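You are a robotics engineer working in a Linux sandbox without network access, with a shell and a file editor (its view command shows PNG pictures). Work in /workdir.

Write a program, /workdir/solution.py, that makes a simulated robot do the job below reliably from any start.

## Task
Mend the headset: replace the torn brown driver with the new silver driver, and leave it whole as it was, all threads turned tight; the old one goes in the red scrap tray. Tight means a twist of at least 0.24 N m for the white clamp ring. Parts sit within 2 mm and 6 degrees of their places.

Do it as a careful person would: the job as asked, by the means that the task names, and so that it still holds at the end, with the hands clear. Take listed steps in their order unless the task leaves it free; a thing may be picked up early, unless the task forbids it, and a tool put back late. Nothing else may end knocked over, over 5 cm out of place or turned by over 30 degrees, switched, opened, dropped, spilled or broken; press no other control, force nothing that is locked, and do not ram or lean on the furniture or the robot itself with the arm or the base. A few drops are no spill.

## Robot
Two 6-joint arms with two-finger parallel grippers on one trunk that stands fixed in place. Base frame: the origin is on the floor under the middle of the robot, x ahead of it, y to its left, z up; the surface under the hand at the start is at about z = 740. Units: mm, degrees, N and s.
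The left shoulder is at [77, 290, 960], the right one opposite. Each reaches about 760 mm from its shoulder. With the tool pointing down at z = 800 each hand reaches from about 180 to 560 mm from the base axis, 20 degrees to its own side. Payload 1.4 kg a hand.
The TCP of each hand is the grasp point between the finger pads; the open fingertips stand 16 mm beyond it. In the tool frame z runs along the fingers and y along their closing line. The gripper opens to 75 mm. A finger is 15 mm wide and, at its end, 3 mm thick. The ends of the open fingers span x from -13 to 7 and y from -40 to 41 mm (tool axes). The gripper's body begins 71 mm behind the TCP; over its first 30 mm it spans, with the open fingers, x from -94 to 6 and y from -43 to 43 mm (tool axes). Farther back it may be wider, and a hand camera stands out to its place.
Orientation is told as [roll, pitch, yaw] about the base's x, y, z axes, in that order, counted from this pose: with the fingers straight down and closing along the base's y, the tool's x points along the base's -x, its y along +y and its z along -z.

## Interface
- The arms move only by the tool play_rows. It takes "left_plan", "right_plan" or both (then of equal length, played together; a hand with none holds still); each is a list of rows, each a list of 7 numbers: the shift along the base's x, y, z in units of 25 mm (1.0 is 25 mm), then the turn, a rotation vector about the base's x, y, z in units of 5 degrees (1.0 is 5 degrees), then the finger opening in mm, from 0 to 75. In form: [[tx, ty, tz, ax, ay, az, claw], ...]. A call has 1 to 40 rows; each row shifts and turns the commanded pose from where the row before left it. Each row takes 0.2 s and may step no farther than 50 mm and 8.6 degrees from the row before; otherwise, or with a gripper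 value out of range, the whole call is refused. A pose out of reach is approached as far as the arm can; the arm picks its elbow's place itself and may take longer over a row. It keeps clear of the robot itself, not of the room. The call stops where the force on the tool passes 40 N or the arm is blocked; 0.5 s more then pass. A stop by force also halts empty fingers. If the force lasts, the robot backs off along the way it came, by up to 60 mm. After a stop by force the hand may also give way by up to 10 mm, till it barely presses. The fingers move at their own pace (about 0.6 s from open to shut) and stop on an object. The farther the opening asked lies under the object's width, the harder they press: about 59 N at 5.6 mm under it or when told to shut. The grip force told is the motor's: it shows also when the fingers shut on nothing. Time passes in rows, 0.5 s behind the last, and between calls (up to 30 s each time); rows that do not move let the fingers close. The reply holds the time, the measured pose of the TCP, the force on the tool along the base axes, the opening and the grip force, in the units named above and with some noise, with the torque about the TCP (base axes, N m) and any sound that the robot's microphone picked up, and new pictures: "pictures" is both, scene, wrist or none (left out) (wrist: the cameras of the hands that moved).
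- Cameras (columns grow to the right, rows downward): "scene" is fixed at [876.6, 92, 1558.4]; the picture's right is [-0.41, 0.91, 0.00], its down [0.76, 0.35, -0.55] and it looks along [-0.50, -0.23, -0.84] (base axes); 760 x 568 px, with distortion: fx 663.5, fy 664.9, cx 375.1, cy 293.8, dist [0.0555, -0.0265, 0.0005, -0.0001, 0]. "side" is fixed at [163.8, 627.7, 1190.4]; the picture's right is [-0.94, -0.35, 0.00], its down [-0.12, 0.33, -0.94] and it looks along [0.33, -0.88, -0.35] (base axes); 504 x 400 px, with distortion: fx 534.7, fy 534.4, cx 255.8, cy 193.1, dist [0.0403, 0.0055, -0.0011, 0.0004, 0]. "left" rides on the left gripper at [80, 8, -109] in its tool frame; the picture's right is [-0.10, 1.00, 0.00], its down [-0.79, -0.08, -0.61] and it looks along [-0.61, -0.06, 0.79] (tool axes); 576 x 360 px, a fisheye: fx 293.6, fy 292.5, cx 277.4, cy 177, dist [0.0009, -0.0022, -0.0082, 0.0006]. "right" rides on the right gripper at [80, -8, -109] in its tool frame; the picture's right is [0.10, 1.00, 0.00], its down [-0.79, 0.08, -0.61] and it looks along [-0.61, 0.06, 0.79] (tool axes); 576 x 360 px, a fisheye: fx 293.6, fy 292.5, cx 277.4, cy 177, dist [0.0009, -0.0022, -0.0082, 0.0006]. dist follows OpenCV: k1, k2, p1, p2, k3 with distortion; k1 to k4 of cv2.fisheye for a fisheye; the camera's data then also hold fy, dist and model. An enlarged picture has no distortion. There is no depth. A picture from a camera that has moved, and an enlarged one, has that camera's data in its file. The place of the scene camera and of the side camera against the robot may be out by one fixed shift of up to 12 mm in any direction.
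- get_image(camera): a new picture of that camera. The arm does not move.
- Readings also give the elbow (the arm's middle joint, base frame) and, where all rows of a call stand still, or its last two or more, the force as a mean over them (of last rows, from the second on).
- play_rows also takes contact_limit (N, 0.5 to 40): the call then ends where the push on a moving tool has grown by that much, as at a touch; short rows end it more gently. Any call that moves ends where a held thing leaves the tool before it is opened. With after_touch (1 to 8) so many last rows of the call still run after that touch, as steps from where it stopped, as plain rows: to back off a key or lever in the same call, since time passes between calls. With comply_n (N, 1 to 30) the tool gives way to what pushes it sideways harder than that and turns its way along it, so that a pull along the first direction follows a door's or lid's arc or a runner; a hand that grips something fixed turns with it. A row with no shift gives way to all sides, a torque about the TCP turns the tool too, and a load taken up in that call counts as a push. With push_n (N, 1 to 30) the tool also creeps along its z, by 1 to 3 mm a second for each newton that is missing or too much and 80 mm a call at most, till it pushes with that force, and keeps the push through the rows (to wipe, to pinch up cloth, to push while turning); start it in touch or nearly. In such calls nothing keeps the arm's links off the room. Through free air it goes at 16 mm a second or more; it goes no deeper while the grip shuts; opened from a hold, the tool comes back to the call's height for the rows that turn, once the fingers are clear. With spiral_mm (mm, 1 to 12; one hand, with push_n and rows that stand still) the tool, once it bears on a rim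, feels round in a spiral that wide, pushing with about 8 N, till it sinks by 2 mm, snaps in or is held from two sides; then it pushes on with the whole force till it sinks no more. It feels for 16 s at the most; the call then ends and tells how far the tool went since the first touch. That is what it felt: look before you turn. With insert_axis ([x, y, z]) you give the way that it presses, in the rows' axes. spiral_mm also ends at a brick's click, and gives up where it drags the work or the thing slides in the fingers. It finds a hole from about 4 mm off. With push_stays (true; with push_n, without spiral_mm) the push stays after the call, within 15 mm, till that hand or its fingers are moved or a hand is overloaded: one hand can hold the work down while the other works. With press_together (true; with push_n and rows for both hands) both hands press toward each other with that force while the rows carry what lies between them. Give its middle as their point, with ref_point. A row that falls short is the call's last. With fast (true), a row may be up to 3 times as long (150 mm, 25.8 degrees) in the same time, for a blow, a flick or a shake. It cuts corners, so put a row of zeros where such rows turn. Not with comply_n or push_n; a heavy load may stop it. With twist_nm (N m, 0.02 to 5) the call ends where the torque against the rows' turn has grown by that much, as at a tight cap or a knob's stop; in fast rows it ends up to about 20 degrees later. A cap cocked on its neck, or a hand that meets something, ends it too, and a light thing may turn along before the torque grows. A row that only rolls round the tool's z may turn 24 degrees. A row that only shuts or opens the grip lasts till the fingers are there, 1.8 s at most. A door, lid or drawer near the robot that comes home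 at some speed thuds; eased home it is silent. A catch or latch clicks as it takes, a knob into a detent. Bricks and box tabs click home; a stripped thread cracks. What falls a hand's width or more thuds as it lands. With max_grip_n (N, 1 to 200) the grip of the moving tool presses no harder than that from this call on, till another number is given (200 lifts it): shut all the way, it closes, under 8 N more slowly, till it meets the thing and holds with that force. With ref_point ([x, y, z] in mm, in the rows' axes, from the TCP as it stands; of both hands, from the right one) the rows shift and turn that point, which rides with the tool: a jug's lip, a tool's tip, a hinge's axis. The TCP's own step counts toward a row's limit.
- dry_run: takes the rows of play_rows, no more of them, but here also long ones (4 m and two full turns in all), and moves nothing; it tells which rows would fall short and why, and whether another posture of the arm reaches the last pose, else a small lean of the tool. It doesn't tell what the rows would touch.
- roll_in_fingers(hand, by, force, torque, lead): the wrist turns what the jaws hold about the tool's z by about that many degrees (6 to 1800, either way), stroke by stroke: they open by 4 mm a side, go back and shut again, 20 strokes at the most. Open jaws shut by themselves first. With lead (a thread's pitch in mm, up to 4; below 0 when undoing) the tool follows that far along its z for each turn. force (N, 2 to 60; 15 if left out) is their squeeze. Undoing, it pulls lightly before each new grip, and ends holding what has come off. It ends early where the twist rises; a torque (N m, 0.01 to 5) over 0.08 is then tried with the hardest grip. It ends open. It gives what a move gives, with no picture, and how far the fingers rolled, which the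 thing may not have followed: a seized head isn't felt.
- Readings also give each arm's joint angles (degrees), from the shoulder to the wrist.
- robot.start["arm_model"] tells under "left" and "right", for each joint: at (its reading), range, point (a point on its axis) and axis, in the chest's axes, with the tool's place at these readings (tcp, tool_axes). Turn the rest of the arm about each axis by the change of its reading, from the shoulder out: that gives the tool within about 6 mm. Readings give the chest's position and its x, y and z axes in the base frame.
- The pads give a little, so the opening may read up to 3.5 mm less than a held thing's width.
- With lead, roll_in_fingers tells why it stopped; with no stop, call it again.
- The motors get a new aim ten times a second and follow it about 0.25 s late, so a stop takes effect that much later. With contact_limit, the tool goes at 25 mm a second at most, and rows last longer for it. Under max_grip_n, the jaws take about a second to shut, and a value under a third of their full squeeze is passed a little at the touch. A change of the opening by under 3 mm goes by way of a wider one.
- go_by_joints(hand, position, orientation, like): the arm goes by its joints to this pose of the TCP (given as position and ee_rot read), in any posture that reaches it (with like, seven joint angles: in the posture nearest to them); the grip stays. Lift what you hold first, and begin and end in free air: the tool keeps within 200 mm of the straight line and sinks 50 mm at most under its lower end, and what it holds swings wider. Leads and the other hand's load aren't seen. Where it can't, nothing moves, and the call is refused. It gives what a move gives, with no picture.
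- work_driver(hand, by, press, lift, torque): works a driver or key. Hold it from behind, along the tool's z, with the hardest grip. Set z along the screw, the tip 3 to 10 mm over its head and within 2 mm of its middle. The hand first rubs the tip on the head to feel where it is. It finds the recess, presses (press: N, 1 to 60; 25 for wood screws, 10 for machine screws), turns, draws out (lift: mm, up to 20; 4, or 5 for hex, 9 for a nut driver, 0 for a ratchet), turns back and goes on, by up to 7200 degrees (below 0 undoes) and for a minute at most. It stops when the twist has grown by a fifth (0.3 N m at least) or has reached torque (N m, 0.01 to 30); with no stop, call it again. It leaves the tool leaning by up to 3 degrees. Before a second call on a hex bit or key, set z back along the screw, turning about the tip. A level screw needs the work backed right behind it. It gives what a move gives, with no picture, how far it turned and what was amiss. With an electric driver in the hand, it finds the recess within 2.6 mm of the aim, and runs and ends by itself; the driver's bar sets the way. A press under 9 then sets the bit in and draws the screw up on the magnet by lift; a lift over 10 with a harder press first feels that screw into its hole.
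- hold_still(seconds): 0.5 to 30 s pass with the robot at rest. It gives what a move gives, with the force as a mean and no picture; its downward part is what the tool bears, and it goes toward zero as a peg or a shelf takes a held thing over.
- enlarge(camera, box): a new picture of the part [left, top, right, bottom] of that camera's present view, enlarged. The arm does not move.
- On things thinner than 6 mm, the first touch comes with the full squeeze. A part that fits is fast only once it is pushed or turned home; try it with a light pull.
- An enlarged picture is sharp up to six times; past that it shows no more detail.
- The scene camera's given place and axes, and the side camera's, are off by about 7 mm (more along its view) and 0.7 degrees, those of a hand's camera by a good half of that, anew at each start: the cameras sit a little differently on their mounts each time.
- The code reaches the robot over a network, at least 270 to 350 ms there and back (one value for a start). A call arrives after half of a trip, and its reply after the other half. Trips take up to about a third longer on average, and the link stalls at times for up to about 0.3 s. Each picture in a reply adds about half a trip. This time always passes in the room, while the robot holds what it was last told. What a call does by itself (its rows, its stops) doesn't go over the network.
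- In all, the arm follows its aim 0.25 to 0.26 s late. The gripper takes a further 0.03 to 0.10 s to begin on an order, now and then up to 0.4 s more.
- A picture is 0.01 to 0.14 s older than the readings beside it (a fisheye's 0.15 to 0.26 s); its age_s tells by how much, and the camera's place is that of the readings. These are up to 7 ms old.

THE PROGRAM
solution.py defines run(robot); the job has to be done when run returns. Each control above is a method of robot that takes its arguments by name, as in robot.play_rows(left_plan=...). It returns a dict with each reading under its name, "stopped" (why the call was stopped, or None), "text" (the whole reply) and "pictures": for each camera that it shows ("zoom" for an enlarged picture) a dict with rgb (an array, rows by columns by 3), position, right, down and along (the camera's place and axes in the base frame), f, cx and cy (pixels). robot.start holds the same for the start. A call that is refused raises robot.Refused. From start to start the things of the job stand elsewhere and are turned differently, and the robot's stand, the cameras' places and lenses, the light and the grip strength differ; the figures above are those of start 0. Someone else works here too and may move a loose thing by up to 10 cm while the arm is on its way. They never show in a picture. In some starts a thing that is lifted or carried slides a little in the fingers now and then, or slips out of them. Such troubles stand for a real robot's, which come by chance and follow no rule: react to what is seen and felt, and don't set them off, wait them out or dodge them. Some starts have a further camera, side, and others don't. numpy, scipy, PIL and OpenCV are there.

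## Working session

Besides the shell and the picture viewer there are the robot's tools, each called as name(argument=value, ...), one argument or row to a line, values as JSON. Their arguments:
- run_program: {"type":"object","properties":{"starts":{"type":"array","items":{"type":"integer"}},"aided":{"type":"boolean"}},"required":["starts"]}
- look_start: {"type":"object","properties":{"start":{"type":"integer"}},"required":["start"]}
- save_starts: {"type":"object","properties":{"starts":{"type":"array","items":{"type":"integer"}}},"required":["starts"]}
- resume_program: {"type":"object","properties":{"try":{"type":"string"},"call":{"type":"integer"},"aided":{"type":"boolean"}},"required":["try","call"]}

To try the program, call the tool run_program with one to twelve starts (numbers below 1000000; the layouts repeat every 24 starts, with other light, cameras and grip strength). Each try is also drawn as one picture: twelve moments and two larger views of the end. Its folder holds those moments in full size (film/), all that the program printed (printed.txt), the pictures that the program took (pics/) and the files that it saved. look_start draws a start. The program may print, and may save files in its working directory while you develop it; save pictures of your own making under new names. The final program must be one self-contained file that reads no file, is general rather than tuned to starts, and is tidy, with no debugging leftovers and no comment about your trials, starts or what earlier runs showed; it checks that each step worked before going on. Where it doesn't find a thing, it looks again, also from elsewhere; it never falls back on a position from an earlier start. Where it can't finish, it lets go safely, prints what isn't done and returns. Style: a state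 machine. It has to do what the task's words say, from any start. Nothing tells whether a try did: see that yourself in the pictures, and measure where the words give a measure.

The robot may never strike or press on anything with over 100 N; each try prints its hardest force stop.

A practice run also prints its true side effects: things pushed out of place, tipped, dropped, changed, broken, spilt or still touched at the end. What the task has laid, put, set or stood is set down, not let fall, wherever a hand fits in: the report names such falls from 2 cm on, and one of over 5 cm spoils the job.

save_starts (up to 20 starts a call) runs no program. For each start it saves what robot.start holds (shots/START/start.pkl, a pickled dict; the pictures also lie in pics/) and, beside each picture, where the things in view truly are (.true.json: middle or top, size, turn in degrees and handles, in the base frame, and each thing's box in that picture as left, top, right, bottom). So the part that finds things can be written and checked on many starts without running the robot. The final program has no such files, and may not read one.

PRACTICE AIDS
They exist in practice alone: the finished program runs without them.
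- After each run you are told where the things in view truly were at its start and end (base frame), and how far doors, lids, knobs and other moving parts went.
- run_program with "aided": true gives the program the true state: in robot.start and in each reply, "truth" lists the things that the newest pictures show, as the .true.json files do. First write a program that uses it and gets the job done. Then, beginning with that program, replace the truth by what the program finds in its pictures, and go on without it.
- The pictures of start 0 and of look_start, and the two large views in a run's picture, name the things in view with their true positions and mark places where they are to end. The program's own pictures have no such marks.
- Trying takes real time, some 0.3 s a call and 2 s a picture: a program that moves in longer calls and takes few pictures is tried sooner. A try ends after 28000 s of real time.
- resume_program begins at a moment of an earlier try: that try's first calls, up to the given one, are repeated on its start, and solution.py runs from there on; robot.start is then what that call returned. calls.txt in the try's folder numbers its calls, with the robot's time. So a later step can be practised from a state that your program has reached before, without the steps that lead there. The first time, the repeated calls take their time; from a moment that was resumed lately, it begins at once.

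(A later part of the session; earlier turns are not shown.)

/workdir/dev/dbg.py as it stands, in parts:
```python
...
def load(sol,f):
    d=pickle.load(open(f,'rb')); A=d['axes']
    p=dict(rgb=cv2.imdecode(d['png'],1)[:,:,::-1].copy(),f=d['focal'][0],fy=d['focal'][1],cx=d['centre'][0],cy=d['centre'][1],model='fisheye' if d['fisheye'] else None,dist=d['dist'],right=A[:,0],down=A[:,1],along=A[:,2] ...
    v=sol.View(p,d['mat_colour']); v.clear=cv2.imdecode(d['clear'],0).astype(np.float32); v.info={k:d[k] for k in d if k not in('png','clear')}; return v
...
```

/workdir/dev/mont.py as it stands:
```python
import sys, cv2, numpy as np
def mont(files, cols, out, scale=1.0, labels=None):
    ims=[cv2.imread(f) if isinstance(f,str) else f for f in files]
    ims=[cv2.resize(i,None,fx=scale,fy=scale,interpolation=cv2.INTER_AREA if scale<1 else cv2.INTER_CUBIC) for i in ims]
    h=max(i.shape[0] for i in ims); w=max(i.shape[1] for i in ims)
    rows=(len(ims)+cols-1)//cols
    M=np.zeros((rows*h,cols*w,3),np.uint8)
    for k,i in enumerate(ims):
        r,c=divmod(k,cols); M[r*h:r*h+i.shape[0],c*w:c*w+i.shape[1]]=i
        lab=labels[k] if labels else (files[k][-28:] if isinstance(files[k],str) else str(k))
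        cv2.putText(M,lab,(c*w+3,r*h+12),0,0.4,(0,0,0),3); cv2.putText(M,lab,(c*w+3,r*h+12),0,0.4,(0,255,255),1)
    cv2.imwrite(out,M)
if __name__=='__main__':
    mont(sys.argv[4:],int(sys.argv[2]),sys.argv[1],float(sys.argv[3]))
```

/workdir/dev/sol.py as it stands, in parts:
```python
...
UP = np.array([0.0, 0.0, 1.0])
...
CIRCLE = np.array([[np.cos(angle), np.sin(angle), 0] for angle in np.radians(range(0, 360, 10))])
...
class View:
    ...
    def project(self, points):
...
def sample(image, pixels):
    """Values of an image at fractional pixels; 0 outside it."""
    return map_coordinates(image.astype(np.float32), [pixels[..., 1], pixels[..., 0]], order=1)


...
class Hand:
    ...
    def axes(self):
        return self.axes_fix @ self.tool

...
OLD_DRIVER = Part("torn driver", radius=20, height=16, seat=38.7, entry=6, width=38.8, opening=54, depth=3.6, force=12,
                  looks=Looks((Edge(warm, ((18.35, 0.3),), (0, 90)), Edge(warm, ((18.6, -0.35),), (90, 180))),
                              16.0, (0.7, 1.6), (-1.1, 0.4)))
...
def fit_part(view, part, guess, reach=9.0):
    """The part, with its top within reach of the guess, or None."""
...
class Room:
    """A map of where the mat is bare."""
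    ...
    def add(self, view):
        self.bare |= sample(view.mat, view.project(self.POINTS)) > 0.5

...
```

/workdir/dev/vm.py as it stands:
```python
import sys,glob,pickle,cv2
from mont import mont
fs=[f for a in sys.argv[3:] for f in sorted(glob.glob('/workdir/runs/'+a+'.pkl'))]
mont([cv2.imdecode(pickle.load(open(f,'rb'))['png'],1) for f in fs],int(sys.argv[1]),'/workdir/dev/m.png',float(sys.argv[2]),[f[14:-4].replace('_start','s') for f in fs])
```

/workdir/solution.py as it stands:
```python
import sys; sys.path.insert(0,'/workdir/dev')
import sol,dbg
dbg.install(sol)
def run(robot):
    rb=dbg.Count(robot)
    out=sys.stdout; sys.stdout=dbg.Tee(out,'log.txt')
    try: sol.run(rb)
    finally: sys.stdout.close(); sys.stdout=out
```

```bash
cd /workdir/runs; sed -n 135,205p 037_start0/log.txt | cut -c1-170; grep -n "^check tray" 037_start0/log.txt | head -2
```

```text
    [416] look l  tip=[64.4 30.4 59.8] rpy=[  0.1 -12.3 -23.4] jump=[-1.5  0.5 -0.4] n=[237] w=45.0
      cup [64.1 28.6  0.1]
      fit torn driver: guess=[64.1 28.6 39.7] top=[64.3 28.8 38.4] at_h=[63.3 29.3 39.7] lean=0.3 q=1.00
    [422] descend () {'above': 12.6} ok=True steps=3 tip-goal=[-0.1 -0.2 12.4]
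    [423] look l  tip=[65.2 28.1 47.4] rpy=[  0.  -12.2 -23.6] jump=[-0.  -0.1  0. ] n=[230] w=45.0
      cup [63.9 28.6  0.2]
      fit torn driver: guess=[63.9 28.6 39.7] top=[64.4 28.7 38.2] at_h=[63.2 29.3 39.7] lean=0.3 q=1.00
    [425] descend () {'above': 7.1} ok=True steps=1 tip-goal=[-0.  -0.4  8.5]
    [429] descend () {'stall': 3} ok=True steps=4 tip-goal=[-1.2 -0.2 -0.4]
    [431] shut 12 w=38.6 moved=[ 0.1 -0.3  0.7] lag=[1.  0.4 3. ]
    [432] look l  tip=[64.4 28.3 35.8] rpy=[  0.  -12.3 -23.7] jump=[-0.4 -0.1 -0.2] n=[235] w=38.6
      fit torn driver: guess=[64.  28.9 38.7] top=[63.2 28.8 39.7] at_h=[64.1 28.3 38.7] lean=2.1 q=0.87
    [436] look l  tip=[60.  30.4 42.9] rpy=[  0.1 -10.7 -23.7] jump=[-0.3 -0.3 -0.7] n=[251] w=38.6
      cup [63.9 28.7 -0.2]
    [443] look l  tip=[ -2.  -28.4  42.1] rpy=[  0.  -12.8 -33.5] jump=[-1.4 -0.2  0.3] n=[248] w=38.6
    [447] descend () {'above': 9} ok=True steps=4 tip-goal=[0.1 0.1 8.6]
    [448] look l  tip=[ -3.6 -27.5  21.6] rpy=[  0.  -12.7 -33.6] jump=[0.2 0.4 0.2] n=[204] w=38.6
    [457] descend () {'stall': 4} ok=True steps=9 tip-goal=[-0.2  0.1  0.5]
scrap old driver
    [462] look r  tip=[-138.7 -335.   210.9] rpy=[  1.5 -11.7  38.3] jump=[-0.1 -0.1  0.2] n=[289, 293] w=75.0
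    [468] look r  tip=[  8.2 -36.7  44.9] rpy=[ -1.9 -12.7  44.2] jump=[10.5 -9.7 -1.5] n=[245] w=54.0
      fit torn driver: guess=[ -4.3 -27.9  16. ] top=[ -4.1 -27.1  15.7] at_h=[ -4.2 -27.3  16. ] lean=0.5 q=0.83
      fit torn driver: guess=[ -4.2 -27.3  16. ] top=[ -4.  -27.   16.4] at_h=[ -3.8 -26.7  16. ] lean=3.6 q=0.83
    [476] descend () {'above': 15.4} ok=True steps=4 tip-goal=[ 0.6  0.3 15.6]
    [477] look r  tip=[ -1.3 -26.2  24.9] rpy=[ -0.5 -12.5  43.8] jump=[ 1.  -0.9 -0.2] n=[214] w=54.0
      fit torn driver: guess=[ -3.8 -26.7  16. ] top=[ -4.6 -28.   17.9] at_h=[ -3.6 -26.8  16. ] lean=2.2 q=0.79
    [479] descend () {'above': 9.9} ok=True steps=1 tip-goal=[ 0.7 -0.8 10.8]
    [482] descend () {'stall': 3} ok=True steps=3 tip-goal=[-1.1 -0.8  0.4]
    [484] shut 12 w=38.9 moved=[-0.7 -0.3 -0.7] lag=[ 0.4 -2.  -0.2]
    [485] look r  tip=[ -4.  -27.2   8.1] rpy=[ -0.5 -11.9  43.8] jump=[-0.3  0.3 -0.5] n=[206] w=38.9
      fit torn driver: guess=[ -3.6 -26.8  16. ] None
  setback: the torn driver has tipped in the fingers
scrap old driver
    [493] look r  tip=[-138.5 -328.8  214.4] rpy=[  2.  -11.9  38.8] jump=[-10.9  10.1   2.1] n=[312, 311] w=75.1
    [496] look r  tip=[  8.8 -35.2  46. ] rpy=[ -1.9 -12.7  43.9] jump=[10.3 -9.5 -1.7] n=[248] w=54.2
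      fit torn driver: guess=[ -3.6 -26.8  16. ] top=[ -4.3 -27.3  16.8] at_h=[ -3.9 -26.7  16. ] lean=3.2 q=0.75
      fit torn driver: guess=[ -3.9 -26.7  16. ] top=[ -4.1 -27.   15.6] at_h=[ -4.3 -27.3  16. ] lean=0.9 q=0.81
    [503] descend () {'above': 15.4} ok=True steps=3 tip-goal=[-0.8 -0.3 15.7]
    [504] look r  tip=[ -3.3 -27.5  25.6] rpy=[ -0.3 -11.9  44.1] jump=[ 0.8 -0.9  0.3] n=[224] w=54.2
      fit torn driver: guess=[ -4.3 -27.3  16. ] top=[ -4.6 -27.7  17.5] at_h=[ -3.7 -26.7  16. ] lean=2.5 q=0.79
    [506] descend () {'above': 9.9} ok=True steps=1 tip-goal=[-0.7 -1.5 10. ]
    [510] descend () {'stall': 3} ok=True steps=4 tip-goal=[-1.3 -1.4 -2. ]
    [512] shut 12 w=38.8 moved=[-0.2 -0.1 -0.3] lag=[-0.1 -1.3  0.8]
    [513] look r  tip=[ -4.4 -26.9   7.2] rpy=[ -0.3 -11.1  44.1] jump=[-0.6  0.3 -0.5] n=[212] w=38.8
      fit torn driver: guess=[ -3.7 -26.7  16. ] None
  setback: the torn driver has tipped in the fingers
scrap old driver
    [520] look r  tip=[-136.2 -327.7  215.6] rpy=[  2.  -12.2  38.8] jump=[-10.4  10.7   1.9] n=[300, 300] w=74.9
    [523] look r  tip=[  8.3 -35.5  46.4] rpy=[ -1.9 -12.9  44.1] jump=[ 9.9 -9.7 -1.5] n=[245] w=53.6
      fit torn driver: guess=[ -3.7 -26.7  16. ] top=[ -4.9 -27.   17.2] at_h=[ -4.4 -26.3  16. ] lean=3.3 q=0.83
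      fit torn driver: guess=[ -4.4 -26.3  16. ] top=[ -4.6 -26.7  16.7] at_h=[ -4.3 -26.3  16. ] lean=3.4 q=0.82
    [531] descend () {'above': 15.4} ok=True steps=4 tip-goal=[ 0.6  0.7 16. ]
    [532] look r  tip=[ -1.9 -25.6  25.7] rpy=[ -0.5 -11.8  44.3] jump=[ 0.9 -1.   0.1] n=[230] w=53.6
      fit torn driver: guess=[ -4.3 -26.3  16. ] top=[ -5.3 -28.   17.8] at_h=[ -4.3 -26.8  16. ] lean=4.2 q=0.78
    [534] descend () {'above': 9.9} ok=True steps=1 tip-goal=[ 0.8 -0.3  9.8]
    [538] descend () {'stall': 3} ok=True steps=4 tip-goal=[-0.1 -0.   0.2]
    [540] shut 12 w=39.0 moved=[ 0.4 -0.2 -0.4] lag=[-1.7 -3.9 -4.5]
    [541] look r  tip=[ -6.4 -29.1   2.7] rpy=[ -0.4 -11.2  44.3] jump=[-0.5  0.2 -0.8] n=[195] w=39.0
      fit torn driver: guess=[ -4.3 -26.8  16. ] None
  setback: the torn driver has tipped in the fingers
scrap old driver
    [549] look r  tip=[-137.8 -329.   216.1] rpy=[  2.2 -12.   38.7] jump=[-10.4  10.1   2.1] n=[313, 313] w=75.2
    [552] look r  tip=[  8.8 -35.9  46.8] rpy=[ -1.9 -12.9  44.2] jump=[10.2 -9.6 -1.4] n=[240] w=54.3
      fit torn driver: guess=[ -4.3 -26.8  16. ] top=[ -4.4 -26.9  15.5] at_h=[ -4.6 -27.2  16. ] lean=0.8 q=0.79
      fit torn driver: guess=[ -4.6 -27.2  16. ] top=[ -4.4 -26.8  16.2] at_h=[ -4.3 -26.6  16. ] lean=3.7 q=0.72
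    [560] descend () {'above': 15.4} ok=True steps=4 tip-goal=[ 0.6  0.4 16.1]
    [561] look r  tip=[ -1.9 -26.1  25.4] rpy=[ -0.5 -12.5  43.9] jump=[ 0.8 -0.9 -0.1] n=[225] w=54.3
      fit torn driver: guess=[ -4.3 -26.6  16. ] top=[ -4.8 -27.7  17.5] at_h=[ -3.9 -26.7  16. ] lean=2.6 q=0.81
    [563] descend () {'above': 9.9} ok=True steps=1 tip-goal=[ 0.6 -0.7 11.2]
    [566] descend () {'stall': 3} ok=True steps=3 tip-goal=[-1.6 -2.   0.2]
    [568] shut 12 w=39.2 moved=[-1.3 -1.5 -3.4] lag=[-1.7 -5.1 -4.3]
254:check tray
269:check tray
```

```bash
cd /workdir/runs; sed -n 8,75p 037_start4/log.txt | cut -c1-170
```

```text
loosen pad
    [16] look l  tip=[73.4 61.3 80.9] rpy=[ -0.3 -12.5 -14.3] jump=[ 0.5 -0.3 -0.2] n=[235] w=42.0
      fit ear pad: guess=[63.3 30.1 58.5] top=[62.3 30.5 57.9] at_h=[61.9 30.8 58.5] lean=0.2 q=0.66
    [20] descend () {'above': 21.1} ok=True steps=3 tip-goal=[-0.5  0.6 21.5]
    [21] look l  tip=[73.9 61.  60.6] rpy=[ -0.3 -12.3 -14.3] jump=[-0.2 -0.3 -0.3] n=[235] w=42.0
    [29] descend () {'stall': 4} ok=False steps=8 tip-goal=[ 0.7 -0.6  2.4]
    [31] shut 200 w=26.5 moved=[ 0.9 -1.2  1.2] lag=[ 4.  -1.9 25.2]
    [32] HEARD 'pop'
take pad off
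    [38] look l  tip=[74.1 66.  83.6] rpy=[  0.4 -12.5 -14.4] jump=[-0.1 -1.1  0.2] n=[222] w=40.6
      fit ear pad: guess=[62.6 30.3 58.5] top=[62.8 30.4 59.1] at_h=[63.2 30.  58.5] lean=0.2 q=0.67
    [42] descend () {'above': 21.5} ok=True steps=3 tip-goal=[-0.2  0.  21. ]
    [43] look l  tip=[74.1 66.  65. ] rpy=[  0.4 -12.2 -14.4] jump=[-0.1  0.2 -0.2] n=[220] w=40.6
      fit ear pad: guess=[63.9 29.5 58.5] top=[62.6 30.4 59.3] at_h=[63.3 29.9 58.5] lean=0.4 q=0.63
    [46] descend () {'above': 16.0} ok=True steps=2 tip-goal=[-0.3  0.3 16.7]
    [52] descend () {'stall': 3} ok=True steps=6 tip-goal=[-0.3 -0.1 -0.1]
    [54] HEARD 'snap'
    [54] shut 30 w=26.4 moved=[ 0.  -2.7  0.1] lag=[-0.5 -2.6  1. ]
  setback: the fingers read 26.4 mm on the ear pad
take pad off
    [61] look l  tip=[76.8 63.4 80.9] rpy=[ -0.4 -12.7 -14.3] jump=[ 0.1 -0.8  0. ] n=[221] w=39.7
      fit ear pad: guess=[64.1 29.3 58.5] top=[64.1 32.1 58. ] at_h=[63.7 32.3 58.5] lean=0.3 q=0.66
    [67] descend () {'above': 21.5} ok=True steps=3 tip-goal=[-0.9 -0.2 21.6]
    [68] look l  tip=[74.3 68.1 66.4] rpy=[  0.  -12.  -14.5] jump=[-0.  -0.2 -0.1] n=[226] w=39.7
      fit ear pad: guess=[64.4 31.8 58.5] top=[63.9 32.3 58.2] at_h=[63.6 32.5 58.5] lean=0.4 q=0.62
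    [70] descend () {'above': 16.0} ok=True steps=1 tip-goal=[-0.7  0.4 17.1]
    [76] descend () {'stall': 3} ok=True steps=6 tip-goal=[ 0.8 -0.   0.2]
    [78] shut 30 w=17.8 moved=[ 0.  -0.6 -0.2] lag=[ 0.5 -1.7  1.7]
    [79] look l  tip=[75.8 67.8 45.1] rpy=[ -0.2 -12.  -14.6] jump=[-0.   0.7 -0.1] n=[224] w=17.8
      fit ear pad: guess=[64.4 31.9 57.5] top=[63.7 32.8 58. ] at_h=[64.2 32.4 57.5] lean=0.5 q=0.66
    [83] look l  tip=[72.6 69.2 51.8] rpy=[  0.1 -11.2 -14.6] jump=[-0.1  0.  -0.7] n=[231] w=18.0
      cup None
    [113] descend () {'stall': 30} ok=False steps=29 tip-goal=[-0.4  0.4  2.3]
loosen pad
    [120] look l  tip=[76.5 68.  82.4] rpy=[  0.5 -12.5 -13.8] jump=[0.3 2.  0.9] n=[218] w=41.7
      fit ear pad: guess=[64.4 31.9 58.5] top=[68.3 31.1 63.3] at_h=[71.9 28.5 58.5] lean=1.4 q=0.64
    [126] descend () {'above': 21.1} ok=True steps=3 tip-goal=[ 2.  -1.3 21.9]
    [127] look l  tip=[86.  57.  61.1] rpy=[ -0.  -12.5 -14. ] jump=[-0.3 -0.   0. ] n=[172] w=41.7
    [129] look l  tip=[84.5 57.3 59.6] rpy=[ -0.1 -12.2 -14. ] jump=[-0.  -0.5 -0.3] n=[183] w=41.7
    [133] descend () {'stall': 4} ok=False steps=4 tip-goal=[ 0.5 -0.4  9.5]
  setback: the fingers do not get round the ear pad
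loosen pad
    [139] look l  tip=[84.4 58.9 84.1] rpy=[  0.3 -12.8 -14.2] jump=[-0.  -1.   0.3] n=[193] w=41.5
      fit ear pad: guess=[72.7 27.9 58.5] top=[67.7 27.7 63.7] at_h=[71.3 25.  58.5] lean=2.6 q=0.62
    [146] descend () {'above': 21.1} ok=True steps=3 tip-goal=[ 2.4 -1.  22.6]
    [147] look l  tip=[86.1 54.7 61.7] rpy=[ -0.  -12.4 -14.2] jump=[-0.1  0.9 -0.2] n=[173] w=41.5
    [150] look l  tip=[83.2 55.4 58.1] rpy=[ -0.1 -12.  -14.2] jump=[-0.1  0.3 -0.1] n=[182] w=41.5
    [155] descend () {'stall': 4} ok=False steps=5 tip-goal=[0.2 0.  9.2]
  setback: the fingers do not get round the ear pad
loosen pad
    [161] look l  tip=[81.7 56.3 81.8] rpy=[  0.1 -12.5 -14.5] jump=[ 0.2 -0.6  0.1] n=[199] w=41.7
      fit ear pad: guess=[72.  24.5 58.5] top=[63.9 29.  57.9] at_h=[63.5 29.3 58.5] lean=0.2 q=0.65
    [168] descend () {'above': 21.1} ok=True steps=4 tip-goal=[ 0.3  0.6 20.8]
    [169] look l  tip=[76.6 58.4 60.2] rpy=[  0.2 -11.9 -15.2] jump=[-0.  -1.4 -0. ] n=[206] w=41.7
    [177] descend () {'stall': 4} ok=False steps=8 tip-goal=[-0.1 -0.1  2.3]
    [179] shut 200 w=26.2 moved=[ 0.6 -0.9  1. ] lag=[ 2.1 -1.7 25.2]
    [181] HEARD 'pop'
take pad off
    [187] look l  tip=[76.2 65.  81.9] rpy=[  0.4 -12.9 -14.4] jump=[-0.   0.   0.2] n=[220] w=40.1
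      fit ear pad: guess=[64.1 28.8 58.5] top=[63.6 29.6 59.2] at_h=[64.2 29.2 58.5] lean=0.3 q=0.64
    [191] descend () {'above': 21.5} ok=True steps=3 tip-goal=[-0.5  0.5 22. ]
    [192] look l  tip=[75.  65.4 66.8] rpy=[  0.4 -12.6 -14.4] jump=[-0.3 -0.3 -0.2] n=[222] w=40.1
      fit ear pad: guess=[64.9 28.6 58.5] top=[63.5 29.5 59.3] at_h=[64.2 29.  58.5] lean=0.6 q=0.59
    [194] descend () {'above': 16.0} ok=True steps=1 tip-goal=[ 0.2  0.2 15.8]
    [200] descend () {'stall': 3} ok=True steps=6 tip-goal=[ 0.2 -0.3 -0. ]
    [202] shut 30 w=18.5 moved=[-1.4 -0.7 -0. ] lag=[-0.3 -0.3  1.9]
    [203] look l  tip=[75.3 64.8 45.1] rpy=[  0.2 -12.5 -14.4] jump=[ 0.3  0.6 -0.2] n=[226] w=18.5
      fit ear pad: guess=[65.  28.4 57.5] top=[63.9 29.5 59.2] at_h=[65.6 28.2 57.5] lean=0.6 q=0.66
```

```bash
cd /workdir/runs; sed -n 238,262p 037_start0/log.txt | cut -c1-170; grep -n -B12 "round the torn" 037_start4/log.txt | cut -c1-170; cd ../dev; python3 vm.py 4 0.5 '037_start0/v0478z' '037_start0/v0486z' '037_start0/v0514z' '037_start0/v0433z' '037_start0/v06[3-6]*w'
```

```text
    [633] look r  tip=[-139.4 -327.8  217.7] rpy=[  1.3 -12.1  38.8] jump=[-10.4  10.4   2.3] n=[327, 325] w=74.6
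    [636] look r  tip=[  5.9 -34.8  48.8] rpy=[ -1.9 -13.2  44.2] jump=[10.1 -9.5 -1.3] n=[251] w=53.8
      fit torn driver: guess=[ -4.9 -25.7  16. ] top=[ -5.9 -25.9  17. ] at_h=[ -5.5 -25.3  16. ] lean=3.4 q=0.79
      fit torn driver: guess=[ -5.5 -25.3  16. ] top=[ -5.8 -25.9  17. ] at_h=[ -5.4 -25.3  16. ] lean=3.4 q=0.75
    [644] descend () {'above': 15.4} ok=True steps=4 tip-goal=[-0.1  0.4 14.3]
    [645] look r  tip=[ -3.9 -25.2  23.5] rpy=[ -0.5 -12.4  43.9] jump=[ 0.6 -1.3 -0.4] n=[223] w=53.8
      fit torn driver: guess=[ -5.4 -25.3  16. ] top=[ -5.9 -26.4  17.4] at_h=[ -5.  -25.5  16. ] lean=2.7 q=0.83
    [648] descend () {'above': 9.9} ok=True steps=2 tip-goal=[-0.3 -1.1  9.8]
    [652] descend () {'stall': 3} ok=True steps=4 tip-goal=[-1.5 -1.6 -1.4]
    [654] shut 12 w=39.0 moved=[0.1 0.6 0. ] lag=[-3.  -4.5 -3.2]
    [655] look r  tip=[ -8.8 -28.5   2.7] rpy=[ -0.3 -11.5  43.9] jump=[-0.6  0.6 -0.5] n=[188] w=39.0
      fit torn driver: guess=[ -5.  -25.5  16. ] top=[ -7.4 -26.9  18.6] at_h=[ -5.3 -24.6  16. ] lean=1.5 q=0.92
    [661] look r  tip=[ -52.6 -276.7   42.1] rpy=[  0.8 -11.9  15.9] jump=[-8.4  7.5  2.9] n=[264] w=39.0
    [668] descend () {'above': 9} ok=True steps=4 tip-goal=[0.9 0.6 9.8]
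    [669] look r  tip=[ -42.7 -279.8   16.6] rpy=[  0.4 -12.7  16.3] jump=[-0.5  0.7  0.1] n=[203] w=39.0
    [673] descend () {'stall': 4} ok=True steps=4 tip-goal=[-0.4 -1.   0.5]
check tray
    [679] look r  tip=[-134.8 -338.1  208.8] rpy=[  0.  -12.   38.8] jump=[-1.8  2.2 -1. ] n=[311, 310] w=74.9
    [680] look l  tip=[-134.6  232.4  216. ] rpy=[  1.4 -13.  -29.4] jump=[5.1 3.5 1.2] n=[391, 384] w=74.4
    [682] look r  tip=[-148.2 -325.5  142.5] rpy=[  0.1 -12.3  13.8] jump=[ 1.3 -2.   0.5] n=[350, 344] w=74.9
    [684] look r  tip=[  -2.3 -313.3  141.4] rpy=[  0.1 -12.5  10.4] jump=[-0.8  0.9  0.2] n=[383, 389] w=74.9
      fit torn driver: guess=[ -12.5 -320.    20. ] None
    [687] look r  tip=[-128.2 -211.3  138.7] rpy=[ -1.9 -12.6  36.4] jump=[ 6.1 -5.6 -0.8] n=[353, 350] w=74.9
    [689] look r  tip=[ -15.  -199.6  142. ] rpy=[ -0.2 -12.5  26.9] jump=[-2.2  2.1  0.5] n=[462, 461] w=74.9
    [692] look l  tip=[-145.1   51.2  137.6] rpy=[ -1.4 -10.8 -35. ] jump=[-5.1 -3.9 -1.3] n=[370, 373] w=74.4
183-    [544] look l  tip=[ -2.6 -37.   23.1] rpy=[  0.1 -11.9 -27.3] jump=[-0.2  0.  -0.1] n=[343] w=38.2
184-    [555] descend () {'stall': 4} ok=False steps=11 tip-goal=[-0.3 -0.3  0.7]
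185-scrap old driver
186-    [559] look r  tip=[-127.5 -327.7  214.9] rpy=[ -0.7 -12.3  66.1] jump=[-0.2 -0.1 -0. ] n=[312, 311] w=75.2
187-    [564] look r  tip=[  8.1 -40.   45.9] rpy=[ -0.4 -18.2  54.4] jump=[ 9.1 -6.9 -3.7] n=[185] w=54.0
188-      fit torn driver: guess=[ -4.3 -36.3  16. ] top=[ -6.  -34.1  15.5] at_h=[ -6.2 -34.5  16. ] lean=1.9 q=0.82
189-      fit torn driver: guess=[ -6.2 -34.5  16. ] top=[ -6.  -34.2  15.7] at_h=[ -6.1 -34.4  16. ] lean=1.7 q=0.76
190-    [573] descend () {'above': 15.4} ok=True steps=3 tip-goal=[ 0.2  0.8 14.5]
191-    [574] look r  tip=[ -3.7 -33.8  22.7] rpy=[ -0.4 -18.7  54.6] jump=[ 1.5 -1.3 -1.1] n=[174] w=54.0
192-      fit torn driver: guess=[ -6.1 -34.4  16. ] top=[ -6.2 -34.8  16.4] at_h=[ -6.  -34.4  16. ] lean=2.0 q=0.93
193-    [576] descend () {'above': 9.9} ok=True steps=1 tip-goal=[-0.4 -1.  10.2]
194-    [577] descend () {'stall': 3} ok=False steps=1 tip-goal=[ 1.2  1.9 10.2]
195:  setback: the fingers do not get round the torn driver
```

View /workdir/dev/m.png

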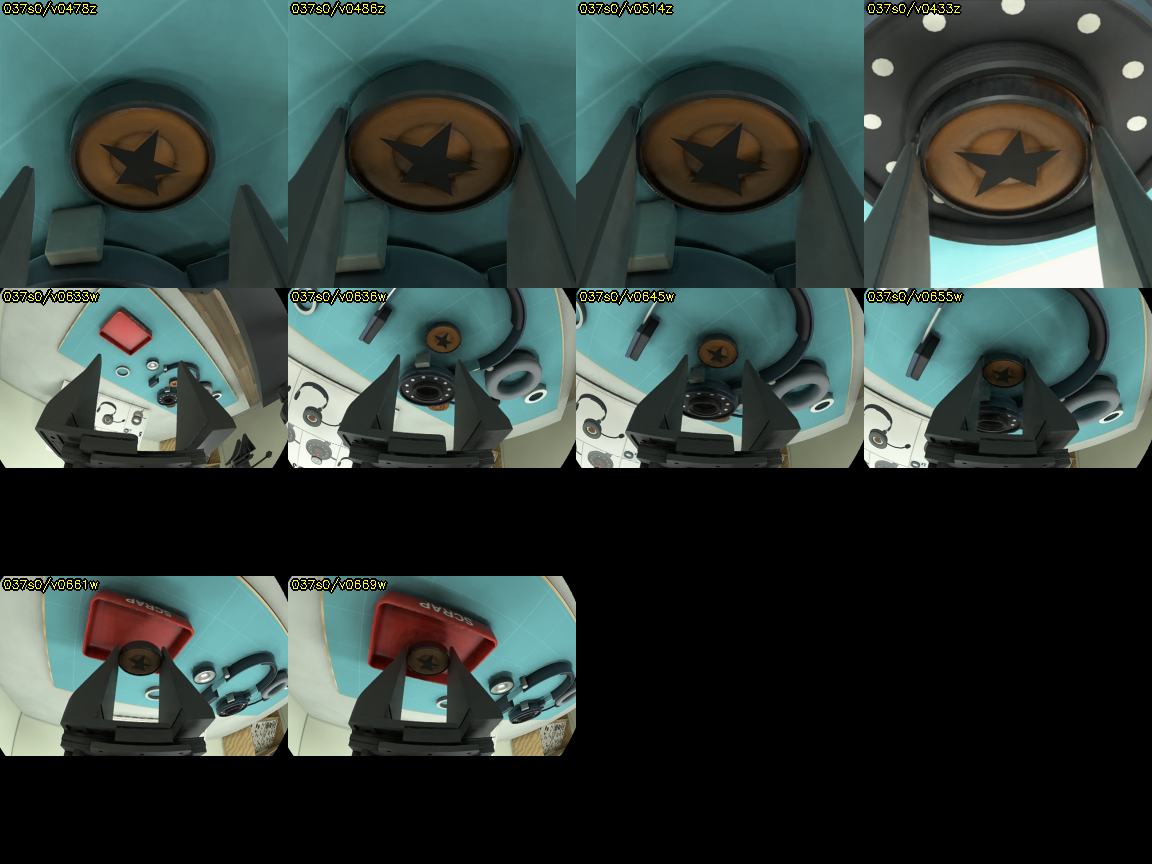

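```bash
cd /workdir/dev; cat > t1.py <<'E'
import sol,dbg,numpy as np,glob,os
from sol import *
fm=sol.face_matches
def fm2(view,looks,top,axes=np.eye(3)):
    px=view.project(top+looks.face_radius*CIRCLE@axes.T); px=px[sample(view.clear,px)>0.9]
    print('  warm',np.percentile(sample(view.warmth,px),[10,30,50,70,90]).round(2).tolist(),'light',np.percentile(sample(view.light,px),[10,30,50,70,90]).round(2).tolist()); return True
sol.face_matches=fm2
for f in ('v0478z','v0486z','v0514z','v0656z','v0433z'):
    v=dbg.load(sol,f'/workdir/runs/037_start0/{f}.pkl'); g=v.info['point']+4*UP
    print(f,fit_part(v,OLD_DRIVER,g))
fs=sorted(glob.glob('/workdir/runs/037_start0/v*.pkl')); t=[os.path.getmtime(f) for f in fs]
print([(f[-9:-4],int(a-t[0])) for f,a in list(zip(fs,t))[::12]])
E
python3 t1.py; ls -la --time-style=full-iso ../runs/037_start0 | head -8;  ls -la --time-style=full-iso ../solution.py; ls ../runs/037_start0/pics | wc -l; du -sh ../runs/037_start0
```

```text
  warm [0.73, 1.01, 1.06, 1.09, 1.13] light [-2.4, -1.18, -0.2, -0.08, 0.01]
v0478z Sighting(top=array([ -4.6, -28. ,  17.9]), axis=array([-0., -0.,  1.]), ray=array([ 0.4,  0.5, -0.7]), quality=np.float64(0.7916666666666666))
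  warm [0.59, 0.79, 1.03, 1.09, 1.12] light [-2.52, -1.45, -0.82, -0.22, -0.09]
v0486z Sighting(top=array([ -5.7, -28.7,  18.5]), axis=array([ 0., -0.,  1.]), ray=array([ 0.5,  0.5, -0.7]), quality=np.float64(0.9615384615384616))
  warm [0.59, 0.78, 1.03, 1.1, 1.13] light [-2.49, -1.51, -0.82, -0.23, -0.07]
v0514z Sighting(top=array([ -6. , -28.3,  18.5]), axis=array([ 0., -0.,  1.]), ray=array([ 0.5,  0.5, -0.7]), quality=np.float64(0.9038461538461539))
  warm [0.56, 0.74, 0.98, 1.08, 1.11] light [-2.38, -1.34, -0.72, -0.3, 0.01]
v0656z Sighting(top=array([ -7.4, -26.9,  18.6]), axis=array([ 0., -0.,  1.]), ray=array([ 0.5,  0.6, -0.7]), quality=np.float64(0.9215686274509803))
  warm [0.86, 0.9, 0.93, 1.01, 1.05] light [0.03, 0.18, 0.26, 0.34, 0.45]
v0433z Sighting(top=array([63.2, 28.8, 39.7]), axis=array([ 0., -0.,  1.]), ray=array([ 0.7, -0.3, -0.7]), quality=np.float64(0.8727272727272727))
[('0005w', 0), ('0051z', 99), ('0122w', 239), ('0245w', 504), ('0333z', 681), ('0386w', 792), ('0443w', 892), ('0497z', 979), ('0541w', 1052), ('0580z', 1129), ('0626w', 1215), ('0679w', 1353), ('0702w', 1505), ('0725w', 1632), ('0748w', 1762), ('0771w', 1875), ('0791w', 1978), ('0813z', 2110), ('0837w', 2251), ('0860w', 2373)]
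total 73388
drwxr-xr-x  4 agent agent   12288 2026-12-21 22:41:26.078257233 +0000 .
drwxr-xr-x 49 agent agent    4096 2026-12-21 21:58:22.990168208 +0000 ..
-rw-r--r--  1 agent agent   19272 1970-01-01 00:00:00.000000000 +0000 calls.txt
drwxr-xr-x  2 agent agent    4096 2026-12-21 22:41:25.870257226 +0000 film
-rw-r--r--  1 agent agent 1348306 1970-01-01 00:00:00.000000000 +0000 film.png
-rw-r--r--  1 agent agent   32332 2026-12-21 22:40:11.483246457 +0000 log.txt
drwxr-xr-x  2 agent agent   20480 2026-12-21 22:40:03.606767969 +0000 pics
-rw-r--r-- 1 agent agent 241 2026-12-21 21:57:59.724628439 +0000 ../solution.py
496
146M	../runs/037_start0
```

```bash
cd /workdir/dev; cat > t1.py <<'E'
import sol,dbg,numpy as np,glob,os,cv2
from sol import *
from mont import mont
out=[]
for run,fs in (('037_start0',['v0005w','v0007w','v0010w','v0011w']),('037_start4',['v0005w','v0007w','v0010w','v0011w'])):
    old=Room(); H=np.arange(0,25,4); free=np.zeros((len(H),*Room.POINTS.shape[:2]),bool)
    for f in fs:
        v=dbg.load(sol,f'/workdir/runs/{run}/{f}.pkl'); old.add(v)
        for i,z in enumerate(H): free[i]|=sample(v.mat,v.project(Room.POINTS+z*UP))>0.9
    for m in (old.bare,free.all(0)):
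        im=cv2.resize(m[::-1,::-1].astype(np.uint8)*255,None,fx=3,fy=3,interpolation=cv2.INTER_NEAREST); out.append(cv2.cvtColor(im,cv2.COLOR_GRAY2BGR))
mont(out,2,'m.png',1,['old','new']*2)
E
python3 t1.py; grep -n -A8 "^take pad off" ../runs/037_start4/log.txt | tail -3 | cut -c1-150;  sed -n 76,84p ../runs/037_start4/log.txt | cut -c1-150
```

```text
71-    [194] descend () {'above': 16.0} ok=True steps=1 tip-goal=[ 0.2  0.2 15.8]
72-    [200] descend () {'stall': 3} ok=True steps=6 tip-goal=[ 0.2 -0.3 -0. ]
73-    [202] shut 30 w=18.5 moved=[-1.4 -0.7 -0. ] lag=[-0.3 -0.3  1.9]
    [207] look l  tip=[71.5 65.6 55.4] rpy=[  0.1 -11.5 -14.4] jump=[-0.4 -0.1 -0.5] n=[232] w=18.4
      cup None
    [213] look l  tip=[-23.5 171.8  46.2] rpy=[  0.1 -13.1   0.3] jump=[ 3.1 -0.1  0.8] n=[311] w=17.9
    [219] descend () {'above': 9} ok=True steps=4 tip-goal=[-4.3 -1.   9.9]
    [220] look l  tip=[-32.3 170.4  29.5] rpy=[ -0.2 -10.5   0.9] jump=[-0.3  1.4  0.7] n=[321] w=17.8
    [230] descend () {'stall': 4} ok=False steps=10 tip-goal=[1.7 3.3 4.5]
unscrew ring
    [237] look l  tip=[62.7 33.  66. ] rpy=[ -0.3 -10.5 -93.9] jump=[-4.7  2.7 -0.6] n=[198] w=67.5
      cup [64.  28.3 -0. ]
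```

View /workdir/dev/m.png

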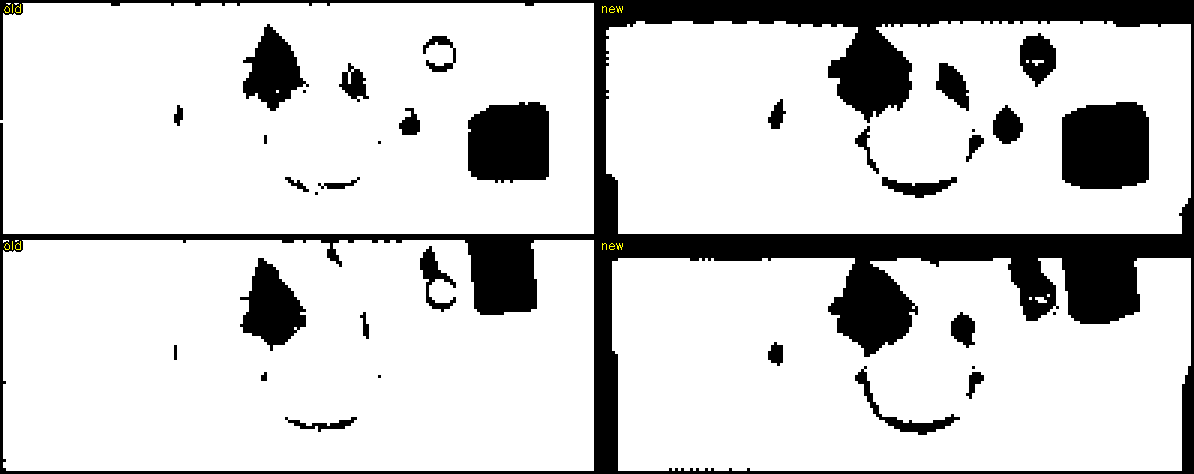

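```bash
cd /workdir/dev; cat > t1.py <<'E'
import sol,dbg,numpy as np,glob,os,cv2
from sol import *
from mont import mont
out=[]
def bare(v):
    thin=cv2.morphologyEx(v.light,cv2.MORPH_BLACKHAT,np.ones((15,15)))>0.3
    return cv2.erode((v.mat&~thin).astype(np.uint8),np.ones((3,3)))
for run,fs in (('037_start0',['v0005w','v0007w','v0010w','v0011w']),('037_start4',['v0005w','v0007w','v0010w','v0011w']),('037_start4',['v0010w','v0011w']),('037_start4',['v0213w'])):
    H=np.arange(0,25,4); free=np.zeros((len(H),*Room.POINTS.shape[:2]),bool)
    for f in fs:
        v=dbg.load(sol,f'/workdir/runs/{run}/{f}.pkl'); b=bare(v)
        for i,z in enumerate(H): free[i]|=sample(b,v.project(Room.POINTS+z*UP))>0.9
    m=free.all(0)
    im=cv2.resize(m[::-1,::-1].astype(np.uint8)*255,None,fx=3,fy=3,interpolation=cv2.INTER_NEAREST); out.append(cv2.cvtColor(im,cv2.COLOR_GRAY2BGR))
    v=dbg.load(sol,f'/workdir/runs/{run}/{fs[len(out)//2%len(fs)]}.pkl'); im=v.rgb[:,:,::-1].copy(); im[bare(v)>0]//=2; im[bare(v)>0,0]+=120; out.append(im[:240])
mont(out,2,'m.png',1,['map','bare']*4)
E
python3 t1.py
```

```text
(no output)
```

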